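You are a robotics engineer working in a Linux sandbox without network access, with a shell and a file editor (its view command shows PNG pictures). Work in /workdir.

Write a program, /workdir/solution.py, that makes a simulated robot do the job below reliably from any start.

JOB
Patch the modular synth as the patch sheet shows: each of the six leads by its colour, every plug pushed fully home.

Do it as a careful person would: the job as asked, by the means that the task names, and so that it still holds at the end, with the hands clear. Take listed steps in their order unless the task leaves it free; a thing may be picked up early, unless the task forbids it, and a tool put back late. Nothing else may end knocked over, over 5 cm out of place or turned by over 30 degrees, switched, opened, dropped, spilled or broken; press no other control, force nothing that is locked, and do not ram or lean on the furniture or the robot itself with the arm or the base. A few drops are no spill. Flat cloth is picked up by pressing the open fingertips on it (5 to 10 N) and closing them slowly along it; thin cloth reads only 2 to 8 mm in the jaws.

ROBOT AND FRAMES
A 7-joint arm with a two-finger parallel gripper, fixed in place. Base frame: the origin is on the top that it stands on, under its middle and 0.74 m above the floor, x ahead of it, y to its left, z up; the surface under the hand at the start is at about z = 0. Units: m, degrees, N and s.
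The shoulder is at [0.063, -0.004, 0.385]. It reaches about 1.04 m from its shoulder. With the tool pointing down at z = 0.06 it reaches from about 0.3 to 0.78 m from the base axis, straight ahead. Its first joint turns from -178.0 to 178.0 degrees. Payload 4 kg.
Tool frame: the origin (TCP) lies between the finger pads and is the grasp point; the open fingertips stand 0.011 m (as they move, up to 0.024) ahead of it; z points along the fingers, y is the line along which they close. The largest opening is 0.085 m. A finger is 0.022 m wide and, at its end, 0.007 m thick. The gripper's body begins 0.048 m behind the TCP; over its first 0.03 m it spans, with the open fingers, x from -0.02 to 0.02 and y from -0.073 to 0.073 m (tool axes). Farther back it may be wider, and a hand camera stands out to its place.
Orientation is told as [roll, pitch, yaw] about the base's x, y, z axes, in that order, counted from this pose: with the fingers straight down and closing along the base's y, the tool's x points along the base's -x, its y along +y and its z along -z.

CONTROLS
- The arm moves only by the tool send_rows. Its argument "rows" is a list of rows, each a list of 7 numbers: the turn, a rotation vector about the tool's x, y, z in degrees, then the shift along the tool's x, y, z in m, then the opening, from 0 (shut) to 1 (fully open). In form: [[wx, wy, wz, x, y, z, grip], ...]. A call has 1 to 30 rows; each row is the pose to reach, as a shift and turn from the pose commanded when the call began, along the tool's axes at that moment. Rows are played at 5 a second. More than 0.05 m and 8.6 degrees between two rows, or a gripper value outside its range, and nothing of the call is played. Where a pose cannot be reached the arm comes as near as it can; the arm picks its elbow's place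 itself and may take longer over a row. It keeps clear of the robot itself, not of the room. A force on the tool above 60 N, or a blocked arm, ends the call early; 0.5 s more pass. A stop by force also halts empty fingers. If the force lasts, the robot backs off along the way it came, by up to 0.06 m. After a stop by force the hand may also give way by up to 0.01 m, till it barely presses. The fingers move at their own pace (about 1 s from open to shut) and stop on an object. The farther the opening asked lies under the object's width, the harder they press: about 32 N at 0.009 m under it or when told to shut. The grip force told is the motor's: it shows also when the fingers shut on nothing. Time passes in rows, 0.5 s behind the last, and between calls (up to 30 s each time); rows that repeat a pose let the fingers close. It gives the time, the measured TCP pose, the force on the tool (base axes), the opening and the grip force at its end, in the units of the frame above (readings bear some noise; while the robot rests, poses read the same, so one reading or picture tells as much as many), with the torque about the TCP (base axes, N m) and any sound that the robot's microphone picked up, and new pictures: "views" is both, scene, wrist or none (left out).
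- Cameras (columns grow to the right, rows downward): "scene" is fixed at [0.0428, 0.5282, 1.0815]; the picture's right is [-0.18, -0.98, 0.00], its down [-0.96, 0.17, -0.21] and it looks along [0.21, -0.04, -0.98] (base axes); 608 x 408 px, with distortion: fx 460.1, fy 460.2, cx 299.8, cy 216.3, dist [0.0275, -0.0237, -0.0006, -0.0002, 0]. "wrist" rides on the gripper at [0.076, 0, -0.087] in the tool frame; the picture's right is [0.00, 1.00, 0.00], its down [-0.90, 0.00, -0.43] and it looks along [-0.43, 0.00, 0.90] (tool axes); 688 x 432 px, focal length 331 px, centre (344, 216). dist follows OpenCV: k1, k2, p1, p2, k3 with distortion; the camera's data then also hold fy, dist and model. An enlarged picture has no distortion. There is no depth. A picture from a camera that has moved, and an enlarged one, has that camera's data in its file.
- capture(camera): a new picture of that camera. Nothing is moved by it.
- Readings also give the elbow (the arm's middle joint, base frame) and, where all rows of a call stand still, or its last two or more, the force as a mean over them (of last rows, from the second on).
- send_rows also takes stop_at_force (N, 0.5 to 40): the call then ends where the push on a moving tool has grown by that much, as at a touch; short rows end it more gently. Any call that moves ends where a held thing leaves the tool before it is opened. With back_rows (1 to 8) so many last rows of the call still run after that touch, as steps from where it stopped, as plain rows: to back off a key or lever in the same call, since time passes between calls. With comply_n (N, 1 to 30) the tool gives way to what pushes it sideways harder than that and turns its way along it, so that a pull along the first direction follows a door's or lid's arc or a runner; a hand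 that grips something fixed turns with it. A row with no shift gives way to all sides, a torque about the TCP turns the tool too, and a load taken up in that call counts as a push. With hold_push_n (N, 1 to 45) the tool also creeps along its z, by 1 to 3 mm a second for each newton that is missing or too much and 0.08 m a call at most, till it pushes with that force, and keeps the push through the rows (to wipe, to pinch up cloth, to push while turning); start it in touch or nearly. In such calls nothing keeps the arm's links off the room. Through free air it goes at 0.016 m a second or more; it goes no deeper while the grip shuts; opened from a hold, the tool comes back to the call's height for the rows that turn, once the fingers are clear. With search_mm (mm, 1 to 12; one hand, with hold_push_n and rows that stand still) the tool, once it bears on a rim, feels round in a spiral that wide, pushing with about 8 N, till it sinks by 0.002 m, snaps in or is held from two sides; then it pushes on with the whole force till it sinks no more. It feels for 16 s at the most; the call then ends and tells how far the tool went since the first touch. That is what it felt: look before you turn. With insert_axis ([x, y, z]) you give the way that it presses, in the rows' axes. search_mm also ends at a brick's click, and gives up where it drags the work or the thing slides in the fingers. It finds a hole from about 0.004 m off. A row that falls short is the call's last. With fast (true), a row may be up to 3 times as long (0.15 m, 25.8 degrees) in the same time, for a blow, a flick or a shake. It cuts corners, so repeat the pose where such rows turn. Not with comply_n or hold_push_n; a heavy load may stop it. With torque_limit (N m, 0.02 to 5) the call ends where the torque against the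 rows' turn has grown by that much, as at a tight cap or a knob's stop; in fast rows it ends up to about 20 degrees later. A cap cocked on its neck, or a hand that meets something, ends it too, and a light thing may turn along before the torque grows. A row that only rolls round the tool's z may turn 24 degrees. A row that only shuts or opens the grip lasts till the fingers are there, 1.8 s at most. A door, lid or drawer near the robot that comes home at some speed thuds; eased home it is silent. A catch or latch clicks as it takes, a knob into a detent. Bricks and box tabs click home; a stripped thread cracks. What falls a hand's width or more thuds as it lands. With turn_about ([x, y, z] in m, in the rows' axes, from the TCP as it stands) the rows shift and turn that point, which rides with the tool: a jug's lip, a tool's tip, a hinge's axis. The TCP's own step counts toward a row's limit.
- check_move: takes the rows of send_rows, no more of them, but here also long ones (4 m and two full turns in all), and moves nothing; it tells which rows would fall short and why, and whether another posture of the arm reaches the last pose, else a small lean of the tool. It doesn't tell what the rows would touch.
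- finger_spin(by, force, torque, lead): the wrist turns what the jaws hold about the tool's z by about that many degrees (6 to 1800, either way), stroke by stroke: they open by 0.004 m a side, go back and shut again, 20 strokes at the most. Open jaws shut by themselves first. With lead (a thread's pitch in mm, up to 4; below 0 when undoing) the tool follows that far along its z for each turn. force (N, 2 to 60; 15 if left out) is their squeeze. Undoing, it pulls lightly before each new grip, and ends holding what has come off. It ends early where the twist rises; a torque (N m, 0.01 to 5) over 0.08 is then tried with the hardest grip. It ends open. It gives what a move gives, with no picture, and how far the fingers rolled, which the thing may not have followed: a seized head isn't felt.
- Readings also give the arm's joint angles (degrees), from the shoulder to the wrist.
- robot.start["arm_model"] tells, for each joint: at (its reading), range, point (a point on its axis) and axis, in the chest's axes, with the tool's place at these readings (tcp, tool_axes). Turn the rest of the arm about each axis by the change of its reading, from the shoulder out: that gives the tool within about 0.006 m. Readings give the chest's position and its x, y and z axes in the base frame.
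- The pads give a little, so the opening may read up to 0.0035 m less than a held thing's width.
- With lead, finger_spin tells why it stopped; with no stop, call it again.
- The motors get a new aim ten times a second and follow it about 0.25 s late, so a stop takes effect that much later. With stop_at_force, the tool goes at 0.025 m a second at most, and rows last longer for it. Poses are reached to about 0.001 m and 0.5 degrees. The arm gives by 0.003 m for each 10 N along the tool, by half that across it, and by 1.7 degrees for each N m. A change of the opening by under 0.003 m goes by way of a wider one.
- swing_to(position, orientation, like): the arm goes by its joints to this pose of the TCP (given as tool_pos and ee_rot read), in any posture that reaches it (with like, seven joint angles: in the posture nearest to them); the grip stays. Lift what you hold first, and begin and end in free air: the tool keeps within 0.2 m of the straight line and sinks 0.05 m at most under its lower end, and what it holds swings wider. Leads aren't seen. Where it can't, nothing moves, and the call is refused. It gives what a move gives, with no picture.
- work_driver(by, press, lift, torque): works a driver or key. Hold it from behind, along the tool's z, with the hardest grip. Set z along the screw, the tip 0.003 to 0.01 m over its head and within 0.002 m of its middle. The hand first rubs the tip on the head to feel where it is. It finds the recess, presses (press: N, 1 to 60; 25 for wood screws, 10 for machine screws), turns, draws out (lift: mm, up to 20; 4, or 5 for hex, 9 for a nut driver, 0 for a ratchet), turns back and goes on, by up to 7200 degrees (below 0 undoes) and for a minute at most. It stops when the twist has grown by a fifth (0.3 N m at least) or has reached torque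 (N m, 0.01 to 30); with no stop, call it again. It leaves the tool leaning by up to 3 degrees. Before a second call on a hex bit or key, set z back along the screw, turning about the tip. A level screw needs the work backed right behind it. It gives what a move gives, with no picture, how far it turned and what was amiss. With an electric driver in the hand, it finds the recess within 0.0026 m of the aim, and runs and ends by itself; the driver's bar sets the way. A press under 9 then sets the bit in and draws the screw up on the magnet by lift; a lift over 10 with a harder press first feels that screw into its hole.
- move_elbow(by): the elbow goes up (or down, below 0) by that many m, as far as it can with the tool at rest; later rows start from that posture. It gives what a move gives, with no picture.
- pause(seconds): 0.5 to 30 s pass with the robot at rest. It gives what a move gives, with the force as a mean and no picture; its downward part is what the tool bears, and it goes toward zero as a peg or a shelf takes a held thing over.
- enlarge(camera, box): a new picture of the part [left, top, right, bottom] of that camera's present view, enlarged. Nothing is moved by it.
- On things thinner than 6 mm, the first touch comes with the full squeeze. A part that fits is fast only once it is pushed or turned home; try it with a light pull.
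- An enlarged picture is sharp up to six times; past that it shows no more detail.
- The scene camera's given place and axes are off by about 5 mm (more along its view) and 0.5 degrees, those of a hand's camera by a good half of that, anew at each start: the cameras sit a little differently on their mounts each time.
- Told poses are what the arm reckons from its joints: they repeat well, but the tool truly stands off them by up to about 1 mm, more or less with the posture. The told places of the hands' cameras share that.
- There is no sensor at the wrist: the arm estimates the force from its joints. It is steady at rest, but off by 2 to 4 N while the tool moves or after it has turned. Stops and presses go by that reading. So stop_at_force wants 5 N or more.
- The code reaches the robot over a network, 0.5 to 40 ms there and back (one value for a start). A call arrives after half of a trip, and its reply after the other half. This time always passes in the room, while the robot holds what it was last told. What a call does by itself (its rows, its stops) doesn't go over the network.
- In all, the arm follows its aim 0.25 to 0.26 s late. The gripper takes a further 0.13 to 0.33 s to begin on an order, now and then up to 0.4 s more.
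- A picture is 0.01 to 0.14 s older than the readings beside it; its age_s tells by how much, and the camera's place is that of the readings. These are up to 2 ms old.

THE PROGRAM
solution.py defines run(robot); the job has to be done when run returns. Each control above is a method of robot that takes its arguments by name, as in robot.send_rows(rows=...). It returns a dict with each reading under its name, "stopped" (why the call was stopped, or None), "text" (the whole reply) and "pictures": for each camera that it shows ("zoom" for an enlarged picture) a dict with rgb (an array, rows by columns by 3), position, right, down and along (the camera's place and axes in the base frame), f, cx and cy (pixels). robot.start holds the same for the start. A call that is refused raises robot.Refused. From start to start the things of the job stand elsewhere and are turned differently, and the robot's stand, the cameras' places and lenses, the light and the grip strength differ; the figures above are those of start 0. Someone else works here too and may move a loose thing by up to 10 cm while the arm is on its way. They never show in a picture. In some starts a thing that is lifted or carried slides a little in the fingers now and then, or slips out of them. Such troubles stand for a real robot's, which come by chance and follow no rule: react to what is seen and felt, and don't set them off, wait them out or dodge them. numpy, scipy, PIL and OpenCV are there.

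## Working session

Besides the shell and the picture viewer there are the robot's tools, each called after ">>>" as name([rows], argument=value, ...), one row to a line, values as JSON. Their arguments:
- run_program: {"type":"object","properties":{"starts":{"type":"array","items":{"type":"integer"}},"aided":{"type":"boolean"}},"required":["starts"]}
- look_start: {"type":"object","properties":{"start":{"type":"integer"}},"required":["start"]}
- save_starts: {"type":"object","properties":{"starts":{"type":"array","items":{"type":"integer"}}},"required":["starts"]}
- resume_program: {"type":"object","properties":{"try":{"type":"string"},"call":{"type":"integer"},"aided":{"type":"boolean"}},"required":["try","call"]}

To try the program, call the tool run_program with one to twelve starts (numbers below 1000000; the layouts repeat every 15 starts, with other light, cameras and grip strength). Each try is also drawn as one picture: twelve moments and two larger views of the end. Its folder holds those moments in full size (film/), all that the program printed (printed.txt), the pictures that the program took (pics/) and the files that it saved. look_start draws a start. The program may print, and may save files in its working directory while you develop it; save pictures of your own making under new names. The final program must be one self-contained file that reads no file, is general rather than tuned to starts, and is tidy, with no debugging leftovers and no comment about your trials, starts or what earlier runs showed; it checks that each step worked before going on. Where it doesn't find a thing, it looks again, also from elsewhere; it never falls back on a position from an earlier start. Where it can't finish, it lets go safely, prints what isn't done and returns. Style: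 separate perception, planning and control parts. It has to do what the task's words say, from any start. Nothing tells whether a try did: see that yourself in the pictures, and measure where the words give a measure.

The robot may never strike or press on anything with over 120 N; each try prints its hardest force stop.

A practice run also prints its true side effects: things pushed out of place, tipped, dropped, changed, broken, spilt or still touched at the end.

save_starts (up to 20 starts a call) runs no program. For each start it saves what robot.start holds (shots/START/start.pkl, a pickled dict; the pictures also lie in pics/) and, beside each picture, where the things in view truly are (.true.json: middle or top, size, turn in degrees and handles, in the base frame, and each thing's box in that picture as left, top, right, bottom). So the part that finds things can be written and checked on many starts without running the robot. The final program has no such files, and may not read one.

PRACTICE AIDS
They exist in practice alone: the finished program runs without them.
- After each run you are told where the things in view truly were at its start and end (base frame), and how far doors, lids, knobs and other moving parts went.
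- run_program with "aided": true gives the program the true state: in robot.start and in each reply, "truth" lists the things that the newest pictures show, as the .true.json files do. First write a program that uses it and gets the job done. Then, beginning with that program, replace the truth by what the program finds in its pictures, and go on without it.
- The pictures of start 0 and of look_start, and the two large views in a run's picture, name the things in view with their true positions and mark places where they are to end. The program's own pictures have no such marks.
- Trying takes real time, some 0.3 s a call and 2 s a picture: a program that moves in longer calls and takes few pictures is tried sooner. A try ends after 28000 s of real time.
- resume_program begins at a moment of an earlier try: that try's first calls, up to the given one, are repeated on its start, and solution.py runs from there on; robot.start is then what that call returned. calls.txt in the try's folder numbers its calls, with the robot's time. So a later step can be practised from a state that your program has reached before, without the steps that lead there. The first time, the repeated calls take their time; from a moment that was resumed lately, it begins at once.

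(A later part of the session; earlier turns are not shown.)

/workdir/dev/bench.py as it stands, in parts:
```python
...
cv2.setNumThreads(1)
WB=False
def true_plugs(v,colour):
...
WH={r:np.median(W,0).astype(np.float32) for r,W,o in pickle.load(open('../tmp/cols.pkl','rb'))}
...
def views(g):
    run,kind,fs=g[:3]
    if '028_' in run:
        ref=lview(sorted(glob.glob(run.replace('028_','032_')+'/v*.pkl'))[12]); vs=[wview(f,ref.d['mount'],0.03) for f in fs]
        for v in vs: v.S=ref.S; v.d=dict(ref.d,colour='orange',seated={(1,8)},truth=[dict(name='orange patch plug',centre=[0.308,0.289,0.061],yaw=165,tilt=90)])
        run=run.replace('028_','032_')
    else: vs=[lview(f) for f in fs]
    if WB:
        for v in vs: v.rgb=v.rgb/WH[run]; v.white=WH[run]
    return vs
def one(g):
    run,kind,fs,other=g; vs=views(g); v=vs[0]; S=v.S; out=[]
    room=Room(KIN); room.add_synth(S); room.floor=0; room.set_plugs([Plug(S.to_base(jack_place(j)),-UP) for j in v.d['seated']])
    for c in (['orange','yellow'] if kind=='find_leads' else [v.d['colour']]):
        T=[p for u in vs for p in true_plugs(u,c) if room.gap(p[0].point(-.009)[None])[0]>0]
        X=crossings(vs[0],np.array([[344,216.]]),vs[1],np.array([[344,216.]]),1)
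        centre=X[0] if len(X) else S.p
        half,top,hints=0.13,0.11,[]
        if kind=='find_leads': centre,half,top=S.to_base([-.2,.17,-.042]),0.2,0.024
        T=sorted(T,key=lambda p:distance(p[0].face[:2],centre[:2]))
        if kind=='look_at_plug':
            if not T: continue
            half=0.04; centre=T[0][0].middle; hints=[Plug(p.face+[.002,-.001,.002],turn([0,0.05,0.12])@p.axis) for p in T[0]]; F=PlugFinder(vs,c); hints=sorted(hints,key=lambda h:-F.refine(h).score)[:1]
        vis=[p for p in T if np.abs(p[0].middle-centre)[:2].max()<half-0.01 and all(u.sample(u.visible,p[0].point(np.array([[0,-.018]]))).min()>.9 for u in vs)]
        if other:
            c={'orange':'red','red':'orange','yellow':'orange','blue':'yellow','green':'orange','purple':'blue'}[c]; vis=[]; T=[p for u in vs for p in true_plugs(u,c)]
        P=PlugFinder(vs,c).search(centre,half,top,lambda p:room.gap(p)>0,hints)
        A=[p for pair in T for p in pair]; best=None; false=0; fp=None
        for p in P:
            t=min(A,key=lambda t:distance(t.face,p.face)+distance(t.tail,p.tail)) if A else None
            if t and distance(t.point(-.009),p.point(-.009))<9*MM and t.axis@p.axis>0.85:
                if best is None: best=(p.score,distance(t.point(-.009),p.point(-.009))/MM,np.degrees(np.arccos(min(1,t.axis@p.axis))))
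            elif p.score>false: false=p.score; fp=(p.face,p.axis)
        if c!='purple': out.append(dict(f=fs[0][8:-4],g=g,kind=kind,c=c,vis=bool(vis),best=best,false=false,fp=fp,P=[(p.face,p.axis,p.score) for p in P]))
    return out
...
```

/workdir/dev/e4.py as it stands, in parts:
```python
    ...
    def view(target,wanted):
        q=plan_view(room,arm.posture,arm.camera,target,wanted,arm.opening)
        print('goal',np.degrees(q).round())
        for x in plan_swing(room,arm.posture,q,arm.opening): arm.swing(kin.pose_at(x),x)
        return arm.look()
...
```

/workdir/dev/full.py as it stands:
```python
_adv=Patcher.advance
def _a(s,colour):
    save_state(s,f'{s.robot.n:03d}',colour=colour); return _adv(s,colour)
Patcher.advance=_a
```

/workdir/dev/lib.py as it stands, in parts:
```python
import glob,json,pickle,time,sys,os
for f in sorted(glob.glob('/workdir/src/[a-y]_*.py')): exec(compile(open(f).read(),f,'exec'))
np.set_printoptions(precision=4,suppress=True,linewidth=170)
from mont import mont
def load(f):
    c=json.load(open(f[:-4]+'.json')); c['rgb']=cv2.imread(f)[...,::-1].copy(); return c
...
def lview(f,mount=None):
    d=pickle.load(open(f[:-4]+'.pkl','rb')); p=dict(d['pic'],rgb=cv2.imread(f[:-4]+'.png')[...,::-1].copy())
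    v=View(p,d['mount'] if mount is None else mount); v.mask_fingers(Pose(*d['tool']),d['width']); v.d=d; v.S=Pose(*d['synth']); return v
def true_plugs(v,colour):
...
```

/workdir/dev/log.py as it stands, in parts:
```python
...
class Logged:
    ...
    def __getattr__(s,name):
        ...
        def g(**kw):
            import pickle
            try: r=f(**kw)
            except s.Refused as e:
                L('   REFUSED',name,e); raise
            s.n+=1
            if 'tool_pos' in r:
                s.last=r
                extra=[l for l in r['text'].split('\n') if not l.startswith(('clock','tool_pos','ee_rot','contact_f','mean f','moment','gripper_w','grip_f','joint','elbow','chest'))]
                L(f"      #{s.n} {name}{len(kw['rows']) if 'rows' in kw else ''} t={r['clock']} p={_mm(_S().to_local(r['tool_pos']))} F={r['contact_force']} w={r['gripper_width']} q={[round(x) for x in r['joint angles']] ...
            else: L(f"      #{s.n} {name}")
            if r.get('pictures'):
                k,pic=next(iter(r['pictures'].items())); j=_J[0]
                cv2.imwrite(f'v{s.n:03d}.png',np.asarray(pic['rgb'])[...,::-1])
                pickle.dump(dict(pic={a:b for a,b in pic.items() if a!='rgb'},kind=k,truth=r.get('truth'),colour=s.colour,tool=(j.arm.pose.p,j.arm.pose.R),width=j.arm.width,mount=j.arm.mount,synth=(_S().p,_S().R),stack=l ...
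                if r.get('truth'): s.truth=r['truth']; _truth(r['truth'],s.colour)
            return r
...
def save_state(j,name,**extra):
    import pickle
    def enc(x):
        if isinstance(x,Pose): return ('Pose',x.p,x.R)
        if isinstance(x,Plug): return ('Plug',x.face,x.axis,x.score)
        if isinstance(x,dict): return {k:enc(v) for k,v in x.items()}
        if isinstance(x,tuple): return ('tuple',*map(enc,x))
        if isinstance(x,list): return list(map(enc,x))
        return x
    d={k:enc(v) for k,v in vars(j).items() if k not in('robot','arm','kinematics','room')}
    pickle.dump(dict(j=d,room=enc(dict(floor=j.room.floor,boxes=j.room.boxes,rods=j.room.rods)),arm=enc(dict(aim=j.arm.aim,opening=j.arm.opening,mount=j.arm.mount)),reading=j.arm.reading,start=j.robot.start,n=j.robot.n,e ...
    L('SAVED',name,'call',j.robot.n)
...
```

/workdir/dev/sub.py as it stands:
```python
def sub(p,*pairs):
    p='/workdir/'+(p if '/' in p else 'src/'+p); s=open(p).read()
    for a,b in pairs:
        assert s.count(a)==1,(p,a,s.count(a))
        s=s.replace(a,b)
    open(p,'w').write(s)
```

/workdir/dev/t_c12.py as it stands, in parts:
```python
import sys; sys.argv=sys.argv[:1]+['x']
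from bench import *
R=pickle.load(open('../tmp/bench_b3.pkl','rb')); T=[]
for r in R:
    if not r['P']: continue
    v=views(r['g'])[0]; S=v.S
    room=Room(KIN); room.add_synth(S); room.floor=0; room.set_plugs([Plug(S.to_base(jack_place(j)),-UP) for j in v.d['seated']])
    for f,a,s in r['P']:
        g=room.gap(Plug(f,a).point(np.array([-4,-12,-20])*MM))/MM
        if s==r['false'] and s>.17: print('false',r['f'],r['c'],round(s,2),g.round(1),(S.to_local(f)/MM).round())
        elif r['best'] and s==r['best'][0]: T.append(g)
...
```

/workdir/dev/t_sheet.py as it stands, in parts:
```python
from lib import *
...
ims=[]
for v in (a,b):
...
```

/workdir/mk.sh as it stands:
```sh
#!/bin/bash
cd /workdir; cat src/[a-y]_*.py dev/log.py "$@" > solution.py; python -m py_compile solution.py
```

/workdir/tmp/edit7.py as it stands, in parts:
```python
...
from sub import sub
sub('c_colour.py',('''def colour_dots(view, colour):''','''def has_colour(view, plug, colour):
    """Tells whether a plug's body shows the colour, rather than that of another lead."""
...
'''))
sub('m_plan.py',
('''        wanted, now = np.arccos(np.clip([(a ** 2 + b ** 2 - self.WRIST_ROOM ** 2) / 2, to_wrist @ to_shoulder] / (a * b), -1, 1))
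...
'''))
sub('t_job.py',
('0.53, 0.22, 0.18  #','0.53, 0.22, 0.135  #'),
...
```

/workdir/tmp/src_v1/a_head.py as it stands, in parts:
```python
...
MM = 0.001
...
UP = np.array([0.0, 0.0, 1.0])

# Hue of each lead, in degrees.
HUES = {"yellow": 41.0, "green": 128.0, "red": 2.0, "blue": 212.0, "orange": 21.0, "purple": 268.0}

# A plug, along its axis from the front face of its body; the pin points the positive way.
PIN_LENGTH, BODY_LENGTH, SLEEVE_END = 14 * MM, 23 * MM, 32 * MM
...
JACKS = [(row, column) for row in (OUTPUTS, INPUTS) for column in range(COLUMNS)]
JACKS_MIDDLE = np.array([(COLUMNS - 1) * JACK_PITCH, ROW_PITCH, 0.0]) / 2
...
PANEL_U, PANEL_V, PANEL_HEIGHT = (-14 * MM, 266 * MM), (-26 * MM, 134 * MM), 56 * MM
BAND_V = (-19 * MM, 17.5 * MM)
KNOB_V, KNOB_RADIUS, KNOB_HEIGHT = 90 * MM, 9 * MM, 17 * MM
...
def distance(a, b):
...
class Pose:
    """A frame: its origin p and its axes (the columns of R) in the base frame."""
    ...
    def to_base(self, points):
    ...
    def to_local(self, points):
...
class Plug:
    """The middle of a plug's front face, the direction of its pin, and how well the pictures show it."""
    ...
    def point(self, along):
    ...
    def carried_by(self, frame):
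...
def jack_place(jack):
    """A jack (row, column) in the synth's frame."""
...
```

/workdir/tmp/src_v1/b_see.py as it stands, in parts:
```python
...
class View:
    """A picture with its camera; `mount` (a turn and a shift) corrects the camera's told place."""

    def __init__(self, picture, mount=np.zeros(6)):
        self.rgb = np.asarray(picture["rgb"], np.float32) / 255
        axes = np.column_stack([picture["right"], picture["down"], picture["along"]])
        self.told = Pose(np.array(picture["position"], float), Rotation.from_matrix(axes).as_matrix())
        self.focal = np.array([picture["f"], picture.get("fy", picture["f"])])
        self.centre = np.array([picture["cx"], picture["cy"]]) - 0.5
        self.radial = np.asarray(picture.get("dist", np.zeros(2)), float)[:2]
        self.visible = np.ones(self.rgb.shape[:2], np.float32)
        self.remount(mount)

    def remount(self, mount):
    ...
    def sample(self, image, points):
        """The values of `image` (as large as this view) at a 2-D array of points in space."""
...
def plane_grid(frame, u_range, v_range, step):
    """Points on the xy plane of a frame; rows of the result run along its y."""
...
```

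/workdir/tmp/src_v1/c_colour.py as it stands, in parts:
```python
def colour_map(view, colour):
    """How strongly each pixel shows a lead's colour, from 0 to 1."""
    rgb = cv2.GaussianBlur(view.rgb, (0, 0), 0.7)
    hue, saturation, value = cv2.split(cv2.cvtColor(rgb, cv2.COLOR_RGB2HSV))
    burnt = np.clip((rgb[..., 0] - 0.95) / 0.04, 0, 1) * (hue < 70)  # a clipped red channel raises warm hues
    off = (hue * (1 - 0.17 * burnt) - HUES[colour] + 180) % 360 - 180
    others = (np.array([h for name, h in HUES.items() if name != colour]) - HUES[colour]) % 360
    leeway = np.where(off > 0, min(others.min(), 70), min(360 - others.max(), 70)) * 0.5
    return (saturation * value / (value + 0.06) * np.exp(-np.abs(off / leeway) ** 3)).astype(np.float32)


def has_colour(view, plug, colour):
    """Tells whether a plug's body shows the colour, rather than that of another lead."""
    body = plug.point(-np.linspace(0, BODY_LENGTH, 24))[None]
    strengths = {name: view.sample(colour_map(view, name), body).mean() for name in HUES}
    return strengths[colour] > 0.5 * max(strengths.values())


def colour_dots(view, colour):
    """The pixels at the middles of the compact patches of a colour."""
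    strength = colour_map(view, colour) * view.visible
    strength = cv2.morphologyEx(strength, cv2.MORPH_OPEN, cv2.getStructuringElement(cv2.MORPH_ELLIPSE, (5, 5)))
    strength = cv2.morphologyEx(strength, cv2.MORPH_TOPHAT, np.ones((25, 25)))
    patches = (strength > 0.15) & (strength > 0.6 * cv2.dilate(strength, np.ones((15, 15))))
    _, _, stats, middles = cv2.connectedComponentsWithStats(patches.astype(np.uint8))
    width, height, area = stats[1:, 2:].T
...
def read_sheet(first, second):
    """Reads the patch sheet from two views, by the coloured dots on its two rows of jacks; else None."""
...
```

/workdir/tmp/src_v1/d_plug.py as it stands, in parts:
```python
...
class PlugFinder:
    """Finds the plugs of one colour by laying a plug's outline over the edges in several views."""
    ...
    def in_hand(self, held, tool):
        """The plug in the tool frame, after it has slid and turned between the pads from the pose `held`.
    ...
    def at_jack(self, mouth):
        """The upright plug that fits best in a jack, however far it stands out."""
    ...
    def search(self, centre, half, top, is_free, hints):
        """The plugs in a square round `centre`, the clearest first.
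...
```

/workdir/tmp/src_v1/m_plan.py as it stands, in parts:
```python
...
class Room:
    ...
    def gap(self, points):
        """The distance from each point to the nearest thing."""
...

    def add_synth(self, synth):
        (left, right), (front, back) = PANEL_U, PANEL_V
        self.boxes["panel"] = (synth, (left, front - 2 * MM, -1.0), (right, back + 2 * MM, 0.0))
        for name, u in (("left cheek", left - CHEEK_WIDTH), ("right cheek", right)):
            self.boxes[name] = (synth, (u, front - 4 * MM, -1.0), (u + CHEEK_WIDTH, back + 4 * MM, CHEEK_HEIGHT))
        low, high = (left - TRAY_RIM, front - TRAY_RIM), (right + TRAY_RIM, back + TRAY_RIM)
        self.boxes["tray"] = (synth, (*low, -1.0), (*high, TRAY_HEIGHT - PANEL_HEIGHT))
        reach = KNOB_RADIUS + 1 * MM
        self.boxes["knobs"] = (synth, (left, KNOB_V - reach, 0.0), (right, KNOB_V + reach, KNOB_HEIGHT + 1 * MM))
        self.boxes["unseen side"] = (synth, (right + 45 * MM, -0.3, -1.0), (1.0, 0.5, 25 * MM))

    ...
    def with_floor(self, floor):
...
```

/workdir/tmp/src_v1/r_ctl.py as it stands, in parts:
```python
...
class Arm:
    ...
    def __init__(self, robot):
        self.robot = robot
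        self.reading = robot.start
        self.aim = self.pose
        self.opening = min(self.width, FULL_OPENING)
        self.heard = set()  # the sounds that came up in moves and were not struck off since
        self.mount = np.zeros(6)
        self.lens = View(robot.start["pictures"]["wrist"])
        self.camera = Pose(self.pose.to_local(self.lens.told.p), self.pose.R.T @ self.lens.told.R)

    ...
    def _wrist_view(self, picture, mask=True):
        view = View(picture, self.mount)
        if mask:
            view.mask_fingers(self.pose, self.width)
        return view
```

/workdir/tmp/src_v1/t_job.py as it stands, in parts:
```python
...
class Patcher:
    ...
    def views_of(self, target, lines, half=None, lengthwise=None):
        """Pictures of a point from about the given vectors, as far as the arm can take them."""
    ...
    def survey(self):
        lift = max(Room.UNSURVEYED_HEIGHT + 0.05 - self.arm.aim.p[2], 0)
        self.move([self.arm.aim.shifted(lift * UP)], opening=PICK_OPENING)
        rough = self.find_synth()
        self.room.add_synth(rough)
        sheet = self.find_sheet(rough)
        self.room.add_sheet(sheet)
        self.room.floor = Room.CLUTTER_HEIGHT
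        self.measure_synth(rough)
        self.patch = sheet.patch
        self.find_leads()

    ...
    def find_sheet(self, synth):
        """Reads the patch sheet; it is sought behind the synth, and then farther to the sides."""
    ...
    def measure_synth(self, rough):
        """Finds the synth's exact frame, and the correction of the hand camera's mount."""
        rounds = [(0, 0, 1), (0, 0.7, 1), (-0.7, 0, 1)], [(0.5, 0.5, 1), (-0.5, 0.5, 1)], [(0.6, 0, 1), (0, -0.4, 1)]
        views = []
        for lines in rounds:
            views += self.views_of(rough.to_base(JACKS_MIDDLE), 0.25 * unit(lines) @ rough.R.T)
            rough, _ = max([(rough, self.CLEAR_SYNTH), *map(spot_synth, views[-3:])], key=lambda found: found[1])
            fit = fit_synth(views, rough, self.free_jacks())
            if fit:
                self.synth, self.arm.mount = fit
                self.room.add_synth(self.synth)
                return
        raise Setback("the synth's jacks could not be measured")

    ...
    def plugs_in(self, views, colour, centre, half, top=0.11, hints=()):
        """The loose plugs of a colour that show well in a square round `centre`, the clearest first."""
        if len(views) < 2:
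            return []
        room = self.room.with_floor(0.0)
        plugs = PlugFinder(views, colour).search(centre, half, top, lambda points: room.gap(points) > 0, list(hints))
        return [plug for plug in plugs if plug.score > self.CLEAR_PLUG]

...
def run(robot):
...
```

```bash
cd /workdir/dev; python - <<'E'
from sub import sub
sub('a_head.py',('''# Hue of each lead, in degrees.
HUES = {"yellow": 41.0, "green": 128.0, "red": 2.0, "blue": 212.0, "orange": 21.0, "purple": 268.0}
''','''# The hue of each lead in degrees: where the light washes it out, and where it shows in full.
HUES = {"yellow": (35.5, 44.5), "green": (123, 137), "red": (2, 3),
        "blue": (219, 209), "orange": (13, 25), "purple": (260, 272)}
'''))
s=open('../src/c_colour.py').read()
old=s[:s.index('def has_colour')]
sub('c_colour.py',(old,'''def colour_map(view, colour):
    """How strongly each pixel shows a lead's colour, from 0 to 1.

    A camera squeezes the bright tones together, so a pale tint counts for more the nearer it is to full brightness.
    """
    rgb = cv2.GaussianBlur(view.rgb, (0, 0), 0.7)
    hue, saturation, value = cv2.split(cv2.cvtColor(rgb, cv2.COLOR_RGB2HSV))
    high = np.minimum(value / np.clip(np.percentile(value[::4, ::4], 99.8), 0.85, 1), 1)
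    low = high * (1 - saturation)
    depth = 1 - (low + 0.4) / (high + 0.4) * np.sqrt((1.02 - high) / (1.02 - low))
    off = (hue - np.interp(saturation, (0, 1), HUES[colour]) + 180) % 360 - 180
    others = (np.mean([hues for name, hues in HUES.items() if name != colour], axis=1) - np.mean(HUES[colour])) % 360
    to_next_hue = np.minimum(np.where(off > 0, others.min(), 360 - others.max()), 70)
    leeway = 0.45 * to_next_hue + 0.5 / (high - low + 0.02)
    return (depth * np.exp(-np.abs(off / leeway) ** 3)).astype(np.float32)


def panel_tint(views, synth):
    """The colour cast that the bare panel shows, as a factor for each channel."""
    points = plane_grid(synth, PANEL_U, (BAND_V[1] + 8 * MM, KNOB_V - 20 * MM), 3 * MM)
    shown = np.vstack([view.sample(view.rgb, points)[view.sample(view.visible, points) > 0.99] for view in views])
    return np.median((shown + 1e-3) / (shown.mean(1, keepdims=True) + 1e-3), axis=0)


'''))
sub('b_see.py',('''    """A picture with its camera; `mount` (a turn and a shift) corrects the camera's told place."""

    def __init__(self, picture, mount=np.zeros(6)):
        self.rgb = np.asarray(picture["rgb"], np.float32) / 255
''','''    """A picture with its camera.  `mount` (a turn and a shift) corrects the camera's told place, `tint` its colours."""

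    def __init__(self, picture, mount=np.zeros(6), tint=np.ones(3)):
        self.rgb = (np.asarray(picture["rgb"]) / (255 * tint)).astype(np.float32)
'''))
sub('r_ctl.py',('''        self.mount = np.zeros(6)
''','''        self.mount, self.tint = np.zeros(6), np.ones(3)
'''),("View(picture, self.mount)","View(picture, self.mount, self.tint)"))
sub('t_job.py',('''the correction of the hand camera's mount."""''','''the corrections of the hand camera's mount and colours."""'''),
('''                self.synth, self.arm.mount = fit
''','''                self.synth, self.arm.mount = fit
                self.arm.tint = self.arm.tint * panel_tint(views, self.synth)
'''),
('''        room = self.room.with_floor(0.0)
        plugs = PlugFinder(views, colour).search(centre, half, top, lambda points: room.gap(points) > 0, list(hints))
''','''        plugs = PlugFinder(views, colour).search(centre, half, top, self.room.admits_plug, list(hints))
'''))
sub('m_plan.py',('''    def add_synth(self, synth):
''','''    def admits_plug(self, points):
        """Tells where a plug's axis can lie.  It is kept well off the wooden cheeks, whose edges look like plugs."""
        room = self.with_floor(0.0)
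        room.boxes = {name: (frame, low, np.add(high, 3 * MM * UP * name.endswith("cheek")))
                      for name, (frame, low, high) in self.boxes.items()}
        return room.gap(points) > 0

    def add_synth(self, synth):
'''))
sub('dev/bench.py',("lambda p:room.gap(p)>0,hints","room.admits_plug,hints"),("WB=False","WB=True"))
sub('dev/log.py',("mount=j.arm.mount,synth","mount=j.arm.mount,tint=j.arm.tint,synth"),("mount=j.arm.mount))","mount=j.arm.mount,tint=j.arm.tint))"))
sub('dev/lib.py',("    v=View(p,d['mount'] if mount is None else mount);","    v=View(p,d['mount'] if mount is None else mount,*([] if OLD else [d.get('tint',np.ones(3) if 'find_sheet' in d['stack'] else _WH.get(os.path.dirname(f),np.ones(3)))]));"),
("for f in sorted(glob.glob('/workdir/src/[a-y]_*.py'))","OLD=os.environ.get('OLD')\nfor f in sorted(glob.glob('/workdir/%s/[a-y]_*.py'%('tmp/src_v1' if OLD else 'src')))"),
("def load(f):","_WH={r:np.median(W,0) for r,W,o in pickle.load(open('/workdir/tmp/cols.pkl','rb'))}\ndef load(f):"))
E
cat > t_all.py <<'E'
from lib import *
from multiprocessing import Pool
cv2.setNumThreads(1)
IX=pickle.load(open('../tmp/index.pkl','rb'))
PATCH=dict(yellow=((0,0),(1,2)),green=((0,1),(1,4)),red=((0,3),(1,6)),blue=((0,4),(1,7)),orange=((0,7),(1,8)),purple=((0,5),(1,9)))
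def one(run):
    I=IX[run]; V=[lview(f) for f,k,_ in I if k=='find_sheet'][:2]; s=read_sheet(*V); sheet=None if s is None else s.patch==PATCH
    H=[]
    for f in [f for f,k,_ in I if k=='look_at_grip'][::3]:
        v=lview(f)
        if v.d.get('held') is None: continue
        v.visible[:]=1; c=v.d['colour']; tool=Pose(*v.d['tool']); h=PlugFinder([v],c).in_hand(Plug(*v.d['held']),tool)
        body=h.carried_by(tool).point(-np.linspace(0,BODY_LENGTH,24))[None]; st={n:v.sample(colour_map(v,n),body).mean() for n in HUES}
        T=[tool.to_local(t['centre']) for t in v.d['truth'] or [] if t['name']==c+' patch plug']; e=min([distance(t,h.point(-.009)) for t in T] or [1])
        H.append((f,c,h.score,h.point(PIN_LENGTH),st[c]/max(x for n,x in st.items() if n!=c),e))
    fs=[f for f,k,a in I if a and k=='inspect'][-6:]; J=[]
    for h in (0,1) if len(fs)==6 else ():
        V=[lview(f) for f in fs[3*h:3*h+3]]; S=V[0].S
        for c in HUES:
            F=PlugFinder(V,c)
            for j in JACKS:
                if j[1]//5!=h or (j not in PATCH[c] and any(j in p for p in PATCH.values())) or len(V[0].d['seated'])<12: continue
                m=S.to_base(jack_place(j)); p=F.at_jack(m); J.append((j in PATCH[c],p.score,(p.face-m)[2]/MM,run,c,j))
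    return run,sheet,H,J
R=Pool(2).map(one,[r for r in IX if '024_start305' not in r],1); pickle.dump(R,open(f'../tmp/all_{sys.argv[1]}.pkl','wb'))
print('sheet bad',[(r[0],r[1]) for r in R if not r[1]])
H=[h for r in R for h in r[2]]; J=[j for r in R for j in r[3]]
print(len(H),'score',np.percentile([h[2] for h in H],[0,1,5,50]),'ratio',np.percentile([h[4] for h in H],[0,1,5,50]),'err',np.percentile([h[5]*1000 for h in H if h[5]<.03],[50,90,99,100]))
print('pos',np.percentile([j[1] for j in J if j[0]],[0,1,5,50]),'z',np.percentile([j[2] for j in J if j[0]],[50,99,100]),'neg',np.percentile([j[1] for j in J if not j[0]],[50,90,95,99,100]))
E
export OMP_NUM_THREADS=1 OPENBLAS_NUM_THREADS=1; time python t_all.py new
```

```text
sheet bad [('../runs/024_start309', None)]
504 score [0.2187 0.2439 0.273  0.3473] ratio [   4.7136   16.646    47.2551 2632.1462] err [1.3289 2.2545 3.4108 9.3906]
pos [0.1631 0.1988 0.2296 0.3138] z [-0.5  1.5  2. ] neg [0.0217 0.0336 0.0377 0.0457 0.0565]
real	7m58.793s
user	13m30.161s
sys	1m54.272s
```

```bash
cd /workdir/dev; export OMP_NUM_THREADS=1 OPENBLAS_NUM_THREADS=1; OLD=1 python t_all.py old;  python bench.py n1
```

```text
sheet bad [('../runs/019_start212', None), ('../runs/026_start9116', None), ('../runs/027_start402', None), ('../runs/027_start403', None)]
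504 score [0.2187 0.2359 0.2674 0.3458] ratio [  2.5461   9.1987  26.9355 900.019 ] err [1.3155 2.2793 3.5139 9.472 ]
pos [0.1547 0.1892 0.219  0.3015] z [-0.5  1.5  2. ] neg [0.0162 0.0309 0.0364 0.0457 0.0608]
find_leads 19 missed 1 score pct [0.44 0.47 0.49 0.52] err [2.4 3.2 4.4] ang [ 2.9  7.  13.3] false [0.   0.02 0.22 0.28] n>.22 1
advance 80 missed 2 score pct [0.17 0.26 0.34 0.4 ] err [1.7 3.  5.5] ang [ 3.6  8.7 22.7] false [0.   0.18 0.24 0.3 ] n>.22 7
look_at_plug 115 missed 0 score pct [0.2  0.28 0.42 0.52] err [1.5 2.4 4.7] ang [ 1.3  7.6 20.5] false [0.   0.09 0.19 0.24] n>.22 2
GOOD 208 of 214 wrong first 9
  017_start9/v170 look blue  true 0.20 1.9mm 4deg false 0.00
  019_start212/v105 adva blue other true None false 0.22
  019_start2315/v054 adva orange  true None false 0.22
  019_start3426/v250 adva red  true 0.36 0.5mm 2deg false 0.25
  027_start403/v078 adva orange  true 0.23 1.3mm 2deg false 0.00
  027_start403/v087 adva orange  true 0.17 5.5mm 4deg false 0.00
  027_start403/v479 look orange other true None false 0.23
  032_start1043/v032 adva orange  true None false 0.30
  032_start51112/v179 look yellow other true None false 0.24
  032_start51144/v021 find orange  true None false 0.28
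  032_start51144/v045 look orange  true 0.23 4.7mm 20deg false 0.00
  032_start51144/v341 adva red  true None false 0.28
  032_start51144/v061 adva red other true None false 0.29
  032_start51144/v105 adva red other true None false 0.24
```

```bash
cd /workdir/dev; export OMP_NUM_THREADS=1 OPENBLAS_NUM_THREADS=1; sed -i "s/^    if WB:/    if '028_' in g[0]:/" bench.py; python bench.py n1; python - <<'E'
import pickle
IX=pickle.load(open('../tmp/index.pkl','rb')); print([f for f,k,_ in IX['../runs/024_start309'] if k=='find_sheet'])
E
```

```text
find_leads 19 missed 1 score pct [0.44 0.46 0.49 0.52] err [2.4 3.1 4.3] ang [ 2.1  7.  12.4] false [0.   0.02 0.22 0.26] n>.22 1
advance 80 missed 1 score pct [0.15 0.26 0.34 0.42] err [1.7 3.2 4.2] ang [ 3.5  9.  22.7] false [0.   0.16 0.22 0.31] n>.22 3
look_at_plug 115 missed 0 score pct [0.2  0.37 0.43 0.52] err [1.5 2.4 3.6] ang [ 1.4  7.2 15.6] false [0.   0.09 0.13 0.22] n>.22 2
GOOD 210 of 214 wrong first 2
  017_start9/v170 look blue  true 0.20 1.8mm 5deg false 0.00
  019_start2315/v054 adva orange  true None false 0.22
  019_start3426/v250 adva red  true 0.37 0.5mm 2deg false 0.28
  027_start403/v078 adva orange  true 0.24 1.3mm 2deg false 0.00
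  027_start403/v087 adva orange  true 0.15 1.7mm 4deg false 0.00
  032_start51144/v021 find orange  true None false 0.26
  032_start51144/v306 look red  true 0.42 1.5mm 1deg false 0.22
  032_start51144/v324 look red  true 0.41 1.5mm 2deg false 0.22
  032_start51144/v061 adva red other true None false 0.31
  032_start51144/v105 adva red other true 0.32 2.5mm 23deg false 0.23
['../runs/024_start309/v004.pkl', '../runs/024_start309/v007.pkl']
```

```bash
cd /workdir/dev; export OMP_NUM_THREADS=1 OPENBLAS_NUM_THREADS=1; python t_sheet.py 024_start309 4 7 | cut -c1-400
```

```text
yellow [[0.517, -0.511, 0.053], [0.505, -0.535, 0.092], [0.428, -0.556, 0.136]]
green [[0.518, -0.502, 0.036], [0.467, -0.532, 0.093], [0.351, -0.552, 0.136]]
red [[0.39, -0.529, 0.092], [0.275, -0.548, 0.136]]
blue [[0.169, -0.32, 0.148], [0.181, -0.312, 0.256], [0.185, -0.309, 0.289], [0.191, -0.302, 0.346], [0.335, -0.475, 0.108], [0.322, -0.503, 0.05], [0.352, -0.526, 0.093], [0.388, -0.488, 0.243], [0.373, -0.557, 0.138], [0.348, -0.443, 0.309], [0.327, -0.481, 0.251], [0.293, -0.544, 0.153], [0.101, -0.614, 0.251]]
orange [[0.322, -0.493, 0.035], [0.237, -0.522, 0.091], [0.198, -0.545, 0.135], [-0.028, -0.484, 0.256]]
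purple [[0.314, -0.525, 0.093], [0.159, -0.544, 0.133]]
2
[[0.505, -0.535, 0.092], [0.467, -0.532, 0.093], [0.39, -0.529, 0.092], [0.352, -0.526, 0.093], [0.237, -0.522, 0.091], [0.314, -0.525, 0.093]]
[[0.428, -0.556, 0.136], [0.351, -0.552, 0.136], [0.275, -0.548, 0.136], [0.373, -0.557, 0.138], [0.198, -0.545, 0.135], [0.159, -0.544, 0.133]]
None
```

View /workdir/tmp/m.png

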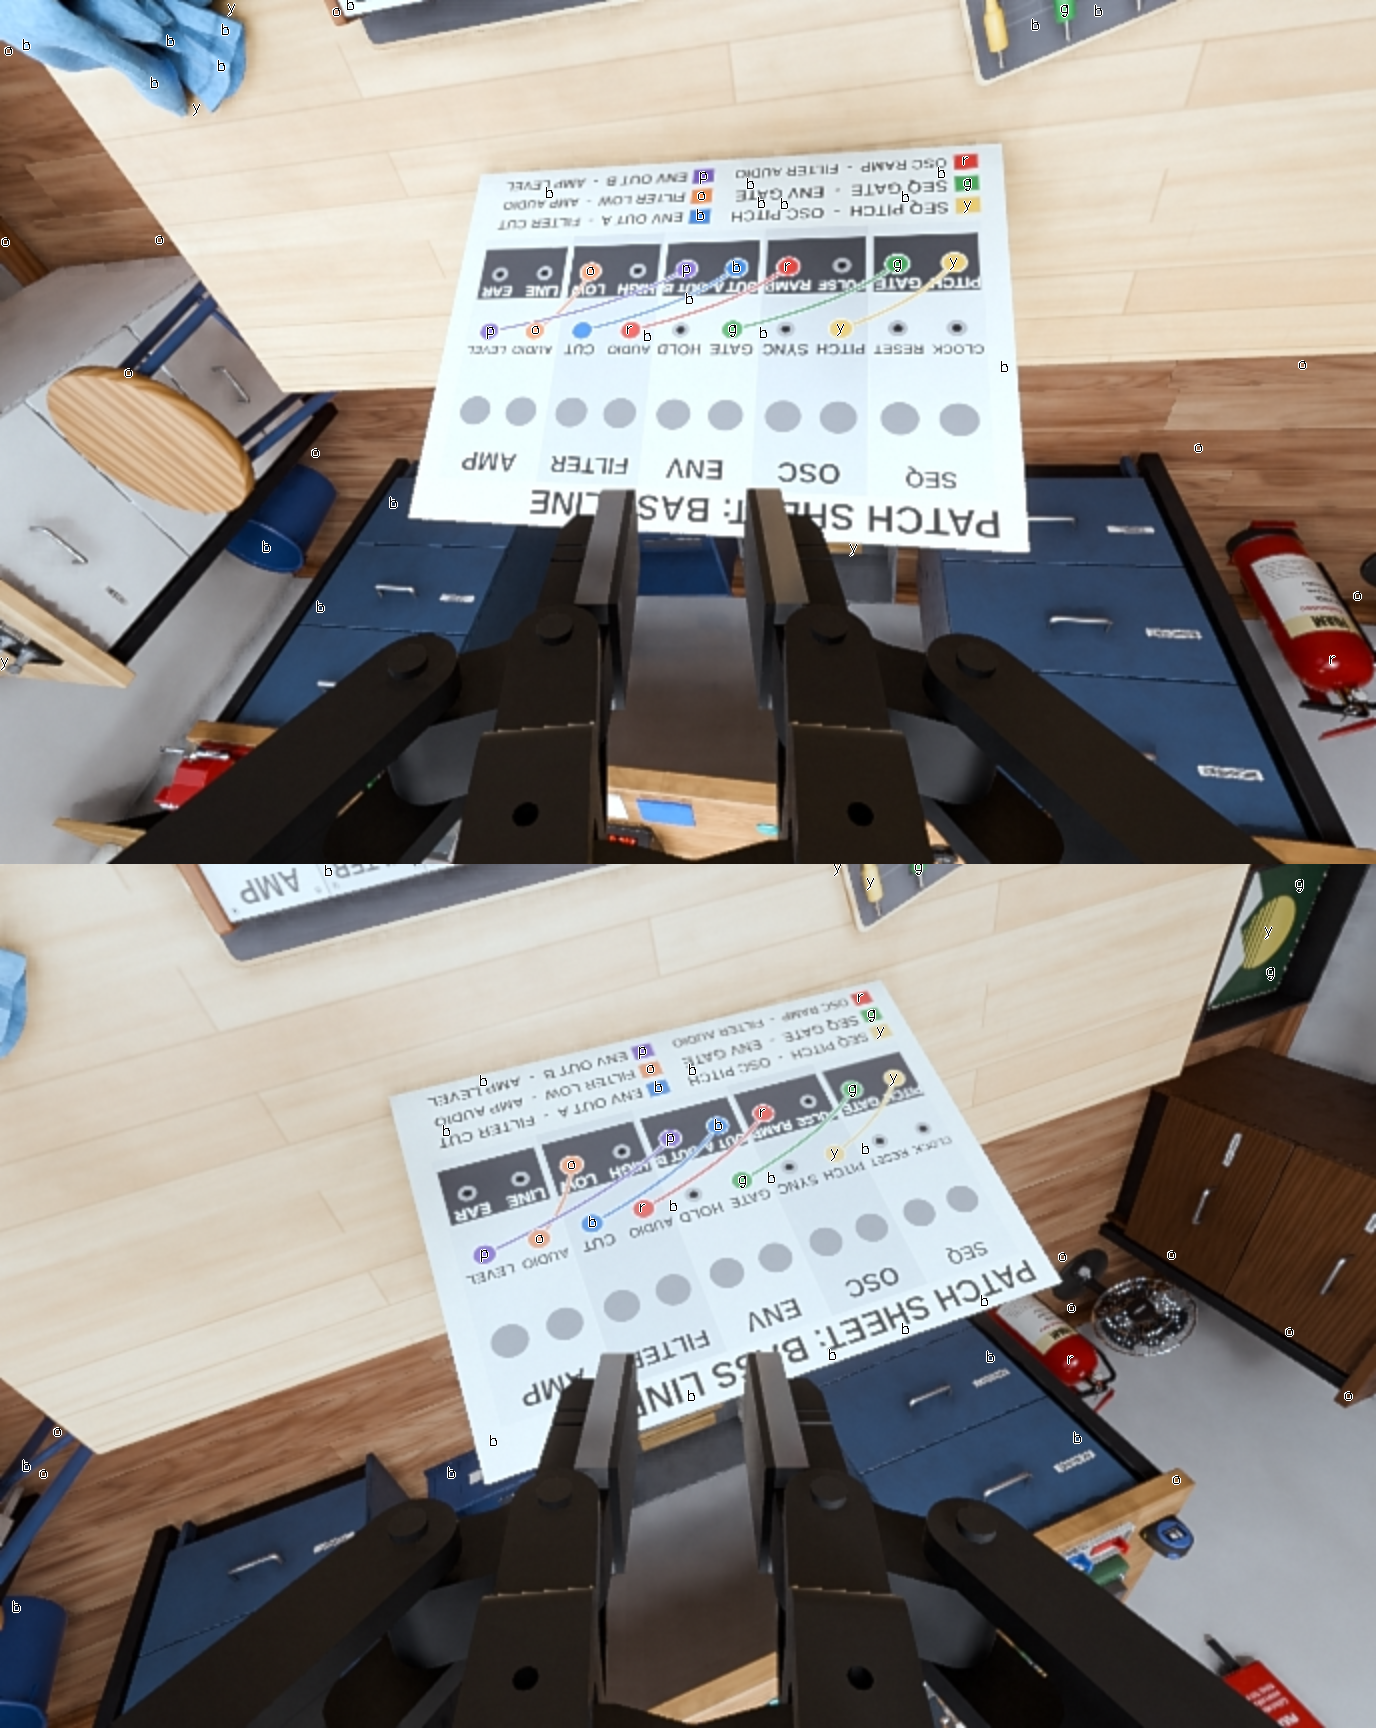

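```bash
cd /workdir/dev; export OMP_NUM_THREADS=1 OPENBLAS_NUM_THREADS=1; python - <<'E'
from sub import sub
sub('b_see.py',('''(np.asarray(picture["rgb"]) / (255 * tint)).astype(np.float32)''','''np.minimum(picture["rgb"] * (tint.max() / tint / 255), 1).astype(np.float32)'''))
sub('c_colour.py',('''    shown = np.vstack([view.sample(view.rgb, points)[view.sample(view.visible, points) > 0.99] for view in views])
    return np.median((shown + 1e-3) / (shown.mean(1, keepdims=True) + 1e-3), axis=0)
''','''    shown = [view.sample(view.rgb, points)[view.sample(view.visible, points) > 0.99] for view in views]
    shades = np.vstack([np.ones(3), *shown]) + 1e-3
    return np.median(shades / shades.mean(1, keepdims=True), axis=0)
'''))
sub('t_job.py',('''        sheet = self.find_sheet(rough)
''','''        self.arm.tint = panel_tint(self.views_of(rough.to_base(JACKS_MIDDLE), [0.45 * UP], 0.12), rough)
        sheet = self.find_sheet(rough)
'''))
sub('dev/lib.py',("np.ones(3) if 'find_sheet' in d['stack'] else ",""))
sub('dev/bench.py',("v.rgb=v.rgb/WH[run]","v.rgb=np.minimum(v.rgb*WH[run].max()/WH[run],1)"))
E
cat > t_sh2.py <<'E'
from lib import *
import lib
from multiprocessing import Pool
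cv2.setNumThreads(1)
if len(sys.argv)>1: exec(open(sys.argv[1]).read())
IX=pickle.load(open('../tmp/index.pkl','rb'))
PATCH=dict(yellow=((0,0),(1,2)),green=((0,1),(1,4)),red=((0,3),(1,6)),blue=((0,4),(1,7)),orange=((0,7),(1,8)),purple=((0,5),(1,9)))
def one(run):
    out=[]
    for e in (0,.025,-.025):
        V=[lview(f) for f,k,_ in IX[run] if k=='find_sheet'][:2]
        t=np.array([1+e,1,1-e],np.float32)
        for v in V: v.rgb=np.minimum(v.rgb*t.max()/t,1)
        s=read_sheet(*V); out.append(None if s is None else s.patch==PATCH)
    return run[8:],out
print([r for r in Pool(2).map(one,list(IX)) if not all(r[1])])
E
python t_sh2.py
cat > vd.py <<'E'
import lib
_s=open('../src/c_colour.py').read(); _s=_s[:_s.index('def panel_tint')]
_s=_s.replace("low = high * (1 - saturation)","low = high * np.minimum(1 + %s - saturation, 1)"%os.environ['P'])
exec(_s,vars(lib)); colour_map=lib.colour_map
E
for p in 0.015 0.03; do P=$p python t_sh2.py vd.py; done;  for p in 0 0.015 0.03; do P=$p python bench.py d$p vd.py | head -4; done
```

```text
[('018_start119', [True, True, None]), ('024_start309', [True, True, None])]
[('018_start119', [True, True, None]), ('024_start309', [True, True, None])]
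[('018_start119', [True, True, None])]
find_leads 19 missed 1 score pct [0.43 0.46 0.49 0.52] err [2.4 3.1 4.3] ang [ 2.3  7.1 12.2] false [0.   0.02 0.23 0.3 ] n>.22 1
advance 80 missed 1 score pct [0.15 0.26 0.34 0.42] err [1.6 3.5 4.2] ang [ 3.6  9.  22.6] false [0.   0.2  0.28 0.31] n>.22 8
look_at_plug 115 missed 0 score pct [0.2  0.37 0.43 0.52] err [1.5 2.4 3.6] ang [ 1.4  7.2 15.6] false [0.   0.09 0.13 0.22] n>.22 1
GOOD 210 of 214 wrong first 5
find_leads 19 missed 1 score pct [0.43 0.45 0.49 0.52] err [2.4 3.1 4.4] ang [ 2.7  7.5 11.3] false [0.   0.02 0.22 0.24] n>.22 1
advance 80 missed 1 score pct [0.15 0.27 0.34 0.42] err [1.6 3.1 4.2] ang [ 3.8  8.8 22.7] false [0.   0.17 0.26 0.29] n>.22 6
look_at_plug 115 missed 0 score pct [0.2  0.37 0.43 0.52] err [1.5 2.4 3.6] ang [ 1.4  7.2 15.7] false [0.   0.09 0.14 0.22] n>.22 0
GOOD 210 of 214 wrong first 4
find_leads 19 missed 1 score pct [0.43 0.45 0.49 0.52] err [2.3 3.1 4.4] ang [ 2.7  7.3 11.5] false [0.   0.02 0.24 0.29] n>.22 1
advance 80 missed 1 score pct [0.16 0.27 0.34 0.41] err [1.6 2.9 4.2] ang [ 3.6  9.  22.7] false [0.   0.17 0.23 0.29] n>.22 6
look_at_plug 115 missed 0 score pct [0.2  0.35 0.42 0.52] err [1.5 2.4 3.6] ang [ 1.3  7.2 15.7] false [0.   0.09 0.14 0.23] n>.22 1
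GOOD 210 of 214 wrong first 4
```

```bash
cd /workdir/dev; export OMP_NUM_THREADS=1 OPENBLAS_NUM_THREADS=1; python - <<'E'
from sub import sub
sub('c_colour.py',("low = high * (1 - saturation)","low = high * np.minimum(1.02 - saturation, 1)"))
E
python bench.py n2; sed -i 's/bench_b3/bench_n2/; s/s>.17/s>.2/' t_c12.py; python t_c12.py
```

```text
find_leads 19 missed 1 score pct [0.43 0.45 0.49 0.52] err [2.4 3.1 4.3] ang [ 2.8  7.2 11.9] false [0.   0.02 0.25 0.3 ] n>.22 1
advance 80 missed 1 score pct [0.15 0.27 0.34 0.41] err [1.6 3.1 4.2] ang [ 3.6  8.7 22.7] false [0.   0.17 0.26 0.29] n>.22 8
look_at_plug 115 missed 0 score pct [0.2  0.36 0.43 0.52] err [1.5 2.4 3.6] ang [ 1.3  6.8 15.6] false [0.   0.1  0.14 0.22] n>.22 1
GOOD 210 of 214 wrong first 6
  017_start9/v170 look blue  true 0.20 1.9mm 4deg false 0.00
  019_start2315/v054 adva orange  true None false 0.15
  019_start3426/v250 adva red  true 0.37 0.5mm 2deg false 0.28
  023_start208/v317 adva yellow  true None false 0.29
  027_start403/v078 adva orange  true 0.24 1.3mm 2deg false 0.00
  027_start403/v087 adva orange  true 0.15 1.6mm 4deg false 0.00
  027_start403/v479 look orange other true None false 0.22
  027_start408/v248 adva orange  true 0.32 1.1mm 3deg false 0.24
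  032_start1043/v032 adva orange  true 0.39 1.9mm 3deg false 0.29
  032_start1043/v105 adva orange  true None false 0.26
  032_start51144/v021 find orange  true None false 0.30
  032_start51144/v061 adva red other true None false 0.29
  032_start51144/v105 adva red other true None false 0.25
  028_start51112/pics/109_zoom adva orange  true 0.38 3.7mm 6deg false 0.23
false 019_start3426/v250 red 0.28 [ 6.9 11.6 16.3] [-28.   4.   4.]
false 023_start208/v317 yellow 0.29 [25.5 21.9 18.3] [-94. 251. -28.]
false 027_start403/v032 yellow 0.21 [10.9 11.8 12.7] [-142.   18.  -46.]
false 027_start403/v332 yellow 0.21 [48.9 49.3 49.8] [-124.   -5.   -7.]
false 027_start403/v479 orange 0.22 [27.4 34.2 37. ] [-25.  66.  34.]
false 027_start408/v248 orange 0.24 [20.4 19.  17.7] [26. 51. 21.]
false 032_start1043/v032 orange 0.29 [30.  28.4 26.7] [-291.  182.  -26.]
false 032_start1043/v105 orange 0.26 [1.2 3.  5.7] [-19. -35.   3.]
false 032_start51144/v021 orange 0.3 [ 9.8 10.7 11.6] [-321.  151.  -47.]
false 032_start51144/v111 orange 0.21 [1.7 2.8 4. ] [-294.   71.  -55.]
false 032_start51144/v306 red 0.22 [31.1 29.4 27.6] [-248.  201.  -24.]
false 032_start51144/v324 red 0.22 [32.5 30.9 29.2] [-248.  201.  -23.]
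false 032_start51144/v455 green 0.22 [9.9 9.6 9.3] [-143.   -8.  -46.]
false 032_start51144/v061 red 0.29 [18.1 22.5 26.8] [-245.  204.  -40.]
false 032_start51144/v105 red 0.25 [34.9 31.8 28.6] [-257.  204.  -20.]
false 028_start51112/pics/109_zoom orange 0.23 [12.7 13.3 14.1] [-9. 69. 24.]
[1.7673 2.8593 3.3761 3.4656 3.5471 3.7563 3.7833 3.8489 4.0898 4.2819] [2.9132 3.1406 4.1617 4.2342 4.3095 4.339  4.574  4.622  4.6333 4.6754]
```

```bash
cd /workdir; ./mk.sh dev/full.py; cat dev/brief.py; df -h . | tail -1
```

```text
"""one line per pick; only odd things"""
import sys,re,numpy as np
for r in sys.argv[1:]:
    Ls=open(f'/workdir/runs/{r}/log.txt').read().split('\n'); print('===',r); out=[]; cur=''; n='0'; insp=[]
    for l in Ls:
        s=l.strip()
        m=re.match(r'#(\d+)',s)
        if m:
            n=m[1]
            if 'heard' in s and 'snap' not in s: cur+=' !heard:'+s.split('heard:')[1][:20]
            if 'stopped' in s and not re.search('as much as was asked|it sank and bears',s): cur+=f' !#{n} '+s.split('stopped')[1][:110]
            if 'went since' in s and 'snap' not in s: cur+=' !nosnap'
        elif s.startswith('SAVED'): out.append(cur); cur=f'#{n}'
        elif s.startswith('INJECT'): cur+=' !'+s
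        elif s.startswith('REFUSED'): cur+=' !REFUSED'
        elif s.startswith('look_at_plug') and '->' in s: cur+=' '+re.sub(r'\.\d(?=[ )])','',s.split()[1]+' '+s.split('Plug[c')[1].split(']')[0])+' '+T
        elif s.startswith('plan_transfer'):
            m=re.search(r'c([\d.]+) slant(\d+) skew(-?\d+)',s); T=''; cur+=f' T{m[1]}/{m[2]}/{m[3]}' if m else ''
            if not m: cur+=' Tnone'
        elif s.startswith('look_at_grip') and '->' in s:
            m=re.search(r'pitch(-?\d+)\S* yaw(-?\d+)\S* s0(\S\d+)',s); cur+=f' h{m[1]},{m[2]},{m[3]}'
        elif s.startswith('plan_lean -> None'): cur+=' nolean'
        elif s.startswith('probe'): cur+=' P' if s.endswith('True') else ' Pblind'
        elif s.startswith('advance SETBACK'): cur+=' SETBACK:'+s[15:70]
        elif re.match(r'inspect \w+ \(',s): insp.append((float(s.split()[-1]),float(s.split()[-2][:-1])))
    out.append(cur)
    for o in out:
        if '-a' in sys.argv or re.search(r'!|SETBACK|none|nolean|blind|P .*P$',o) or not o.endswith('P') or re.search(r'T[3-9]\.|s0\.2|,\.2[0-5]',o): print(o)
    if insp: print('picks',len(out)-1,'inspect min score',min(insp)[0],'max z',max(z for s,z in insp))
/dev/vda        252G  8.9G   73G  11% /
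```

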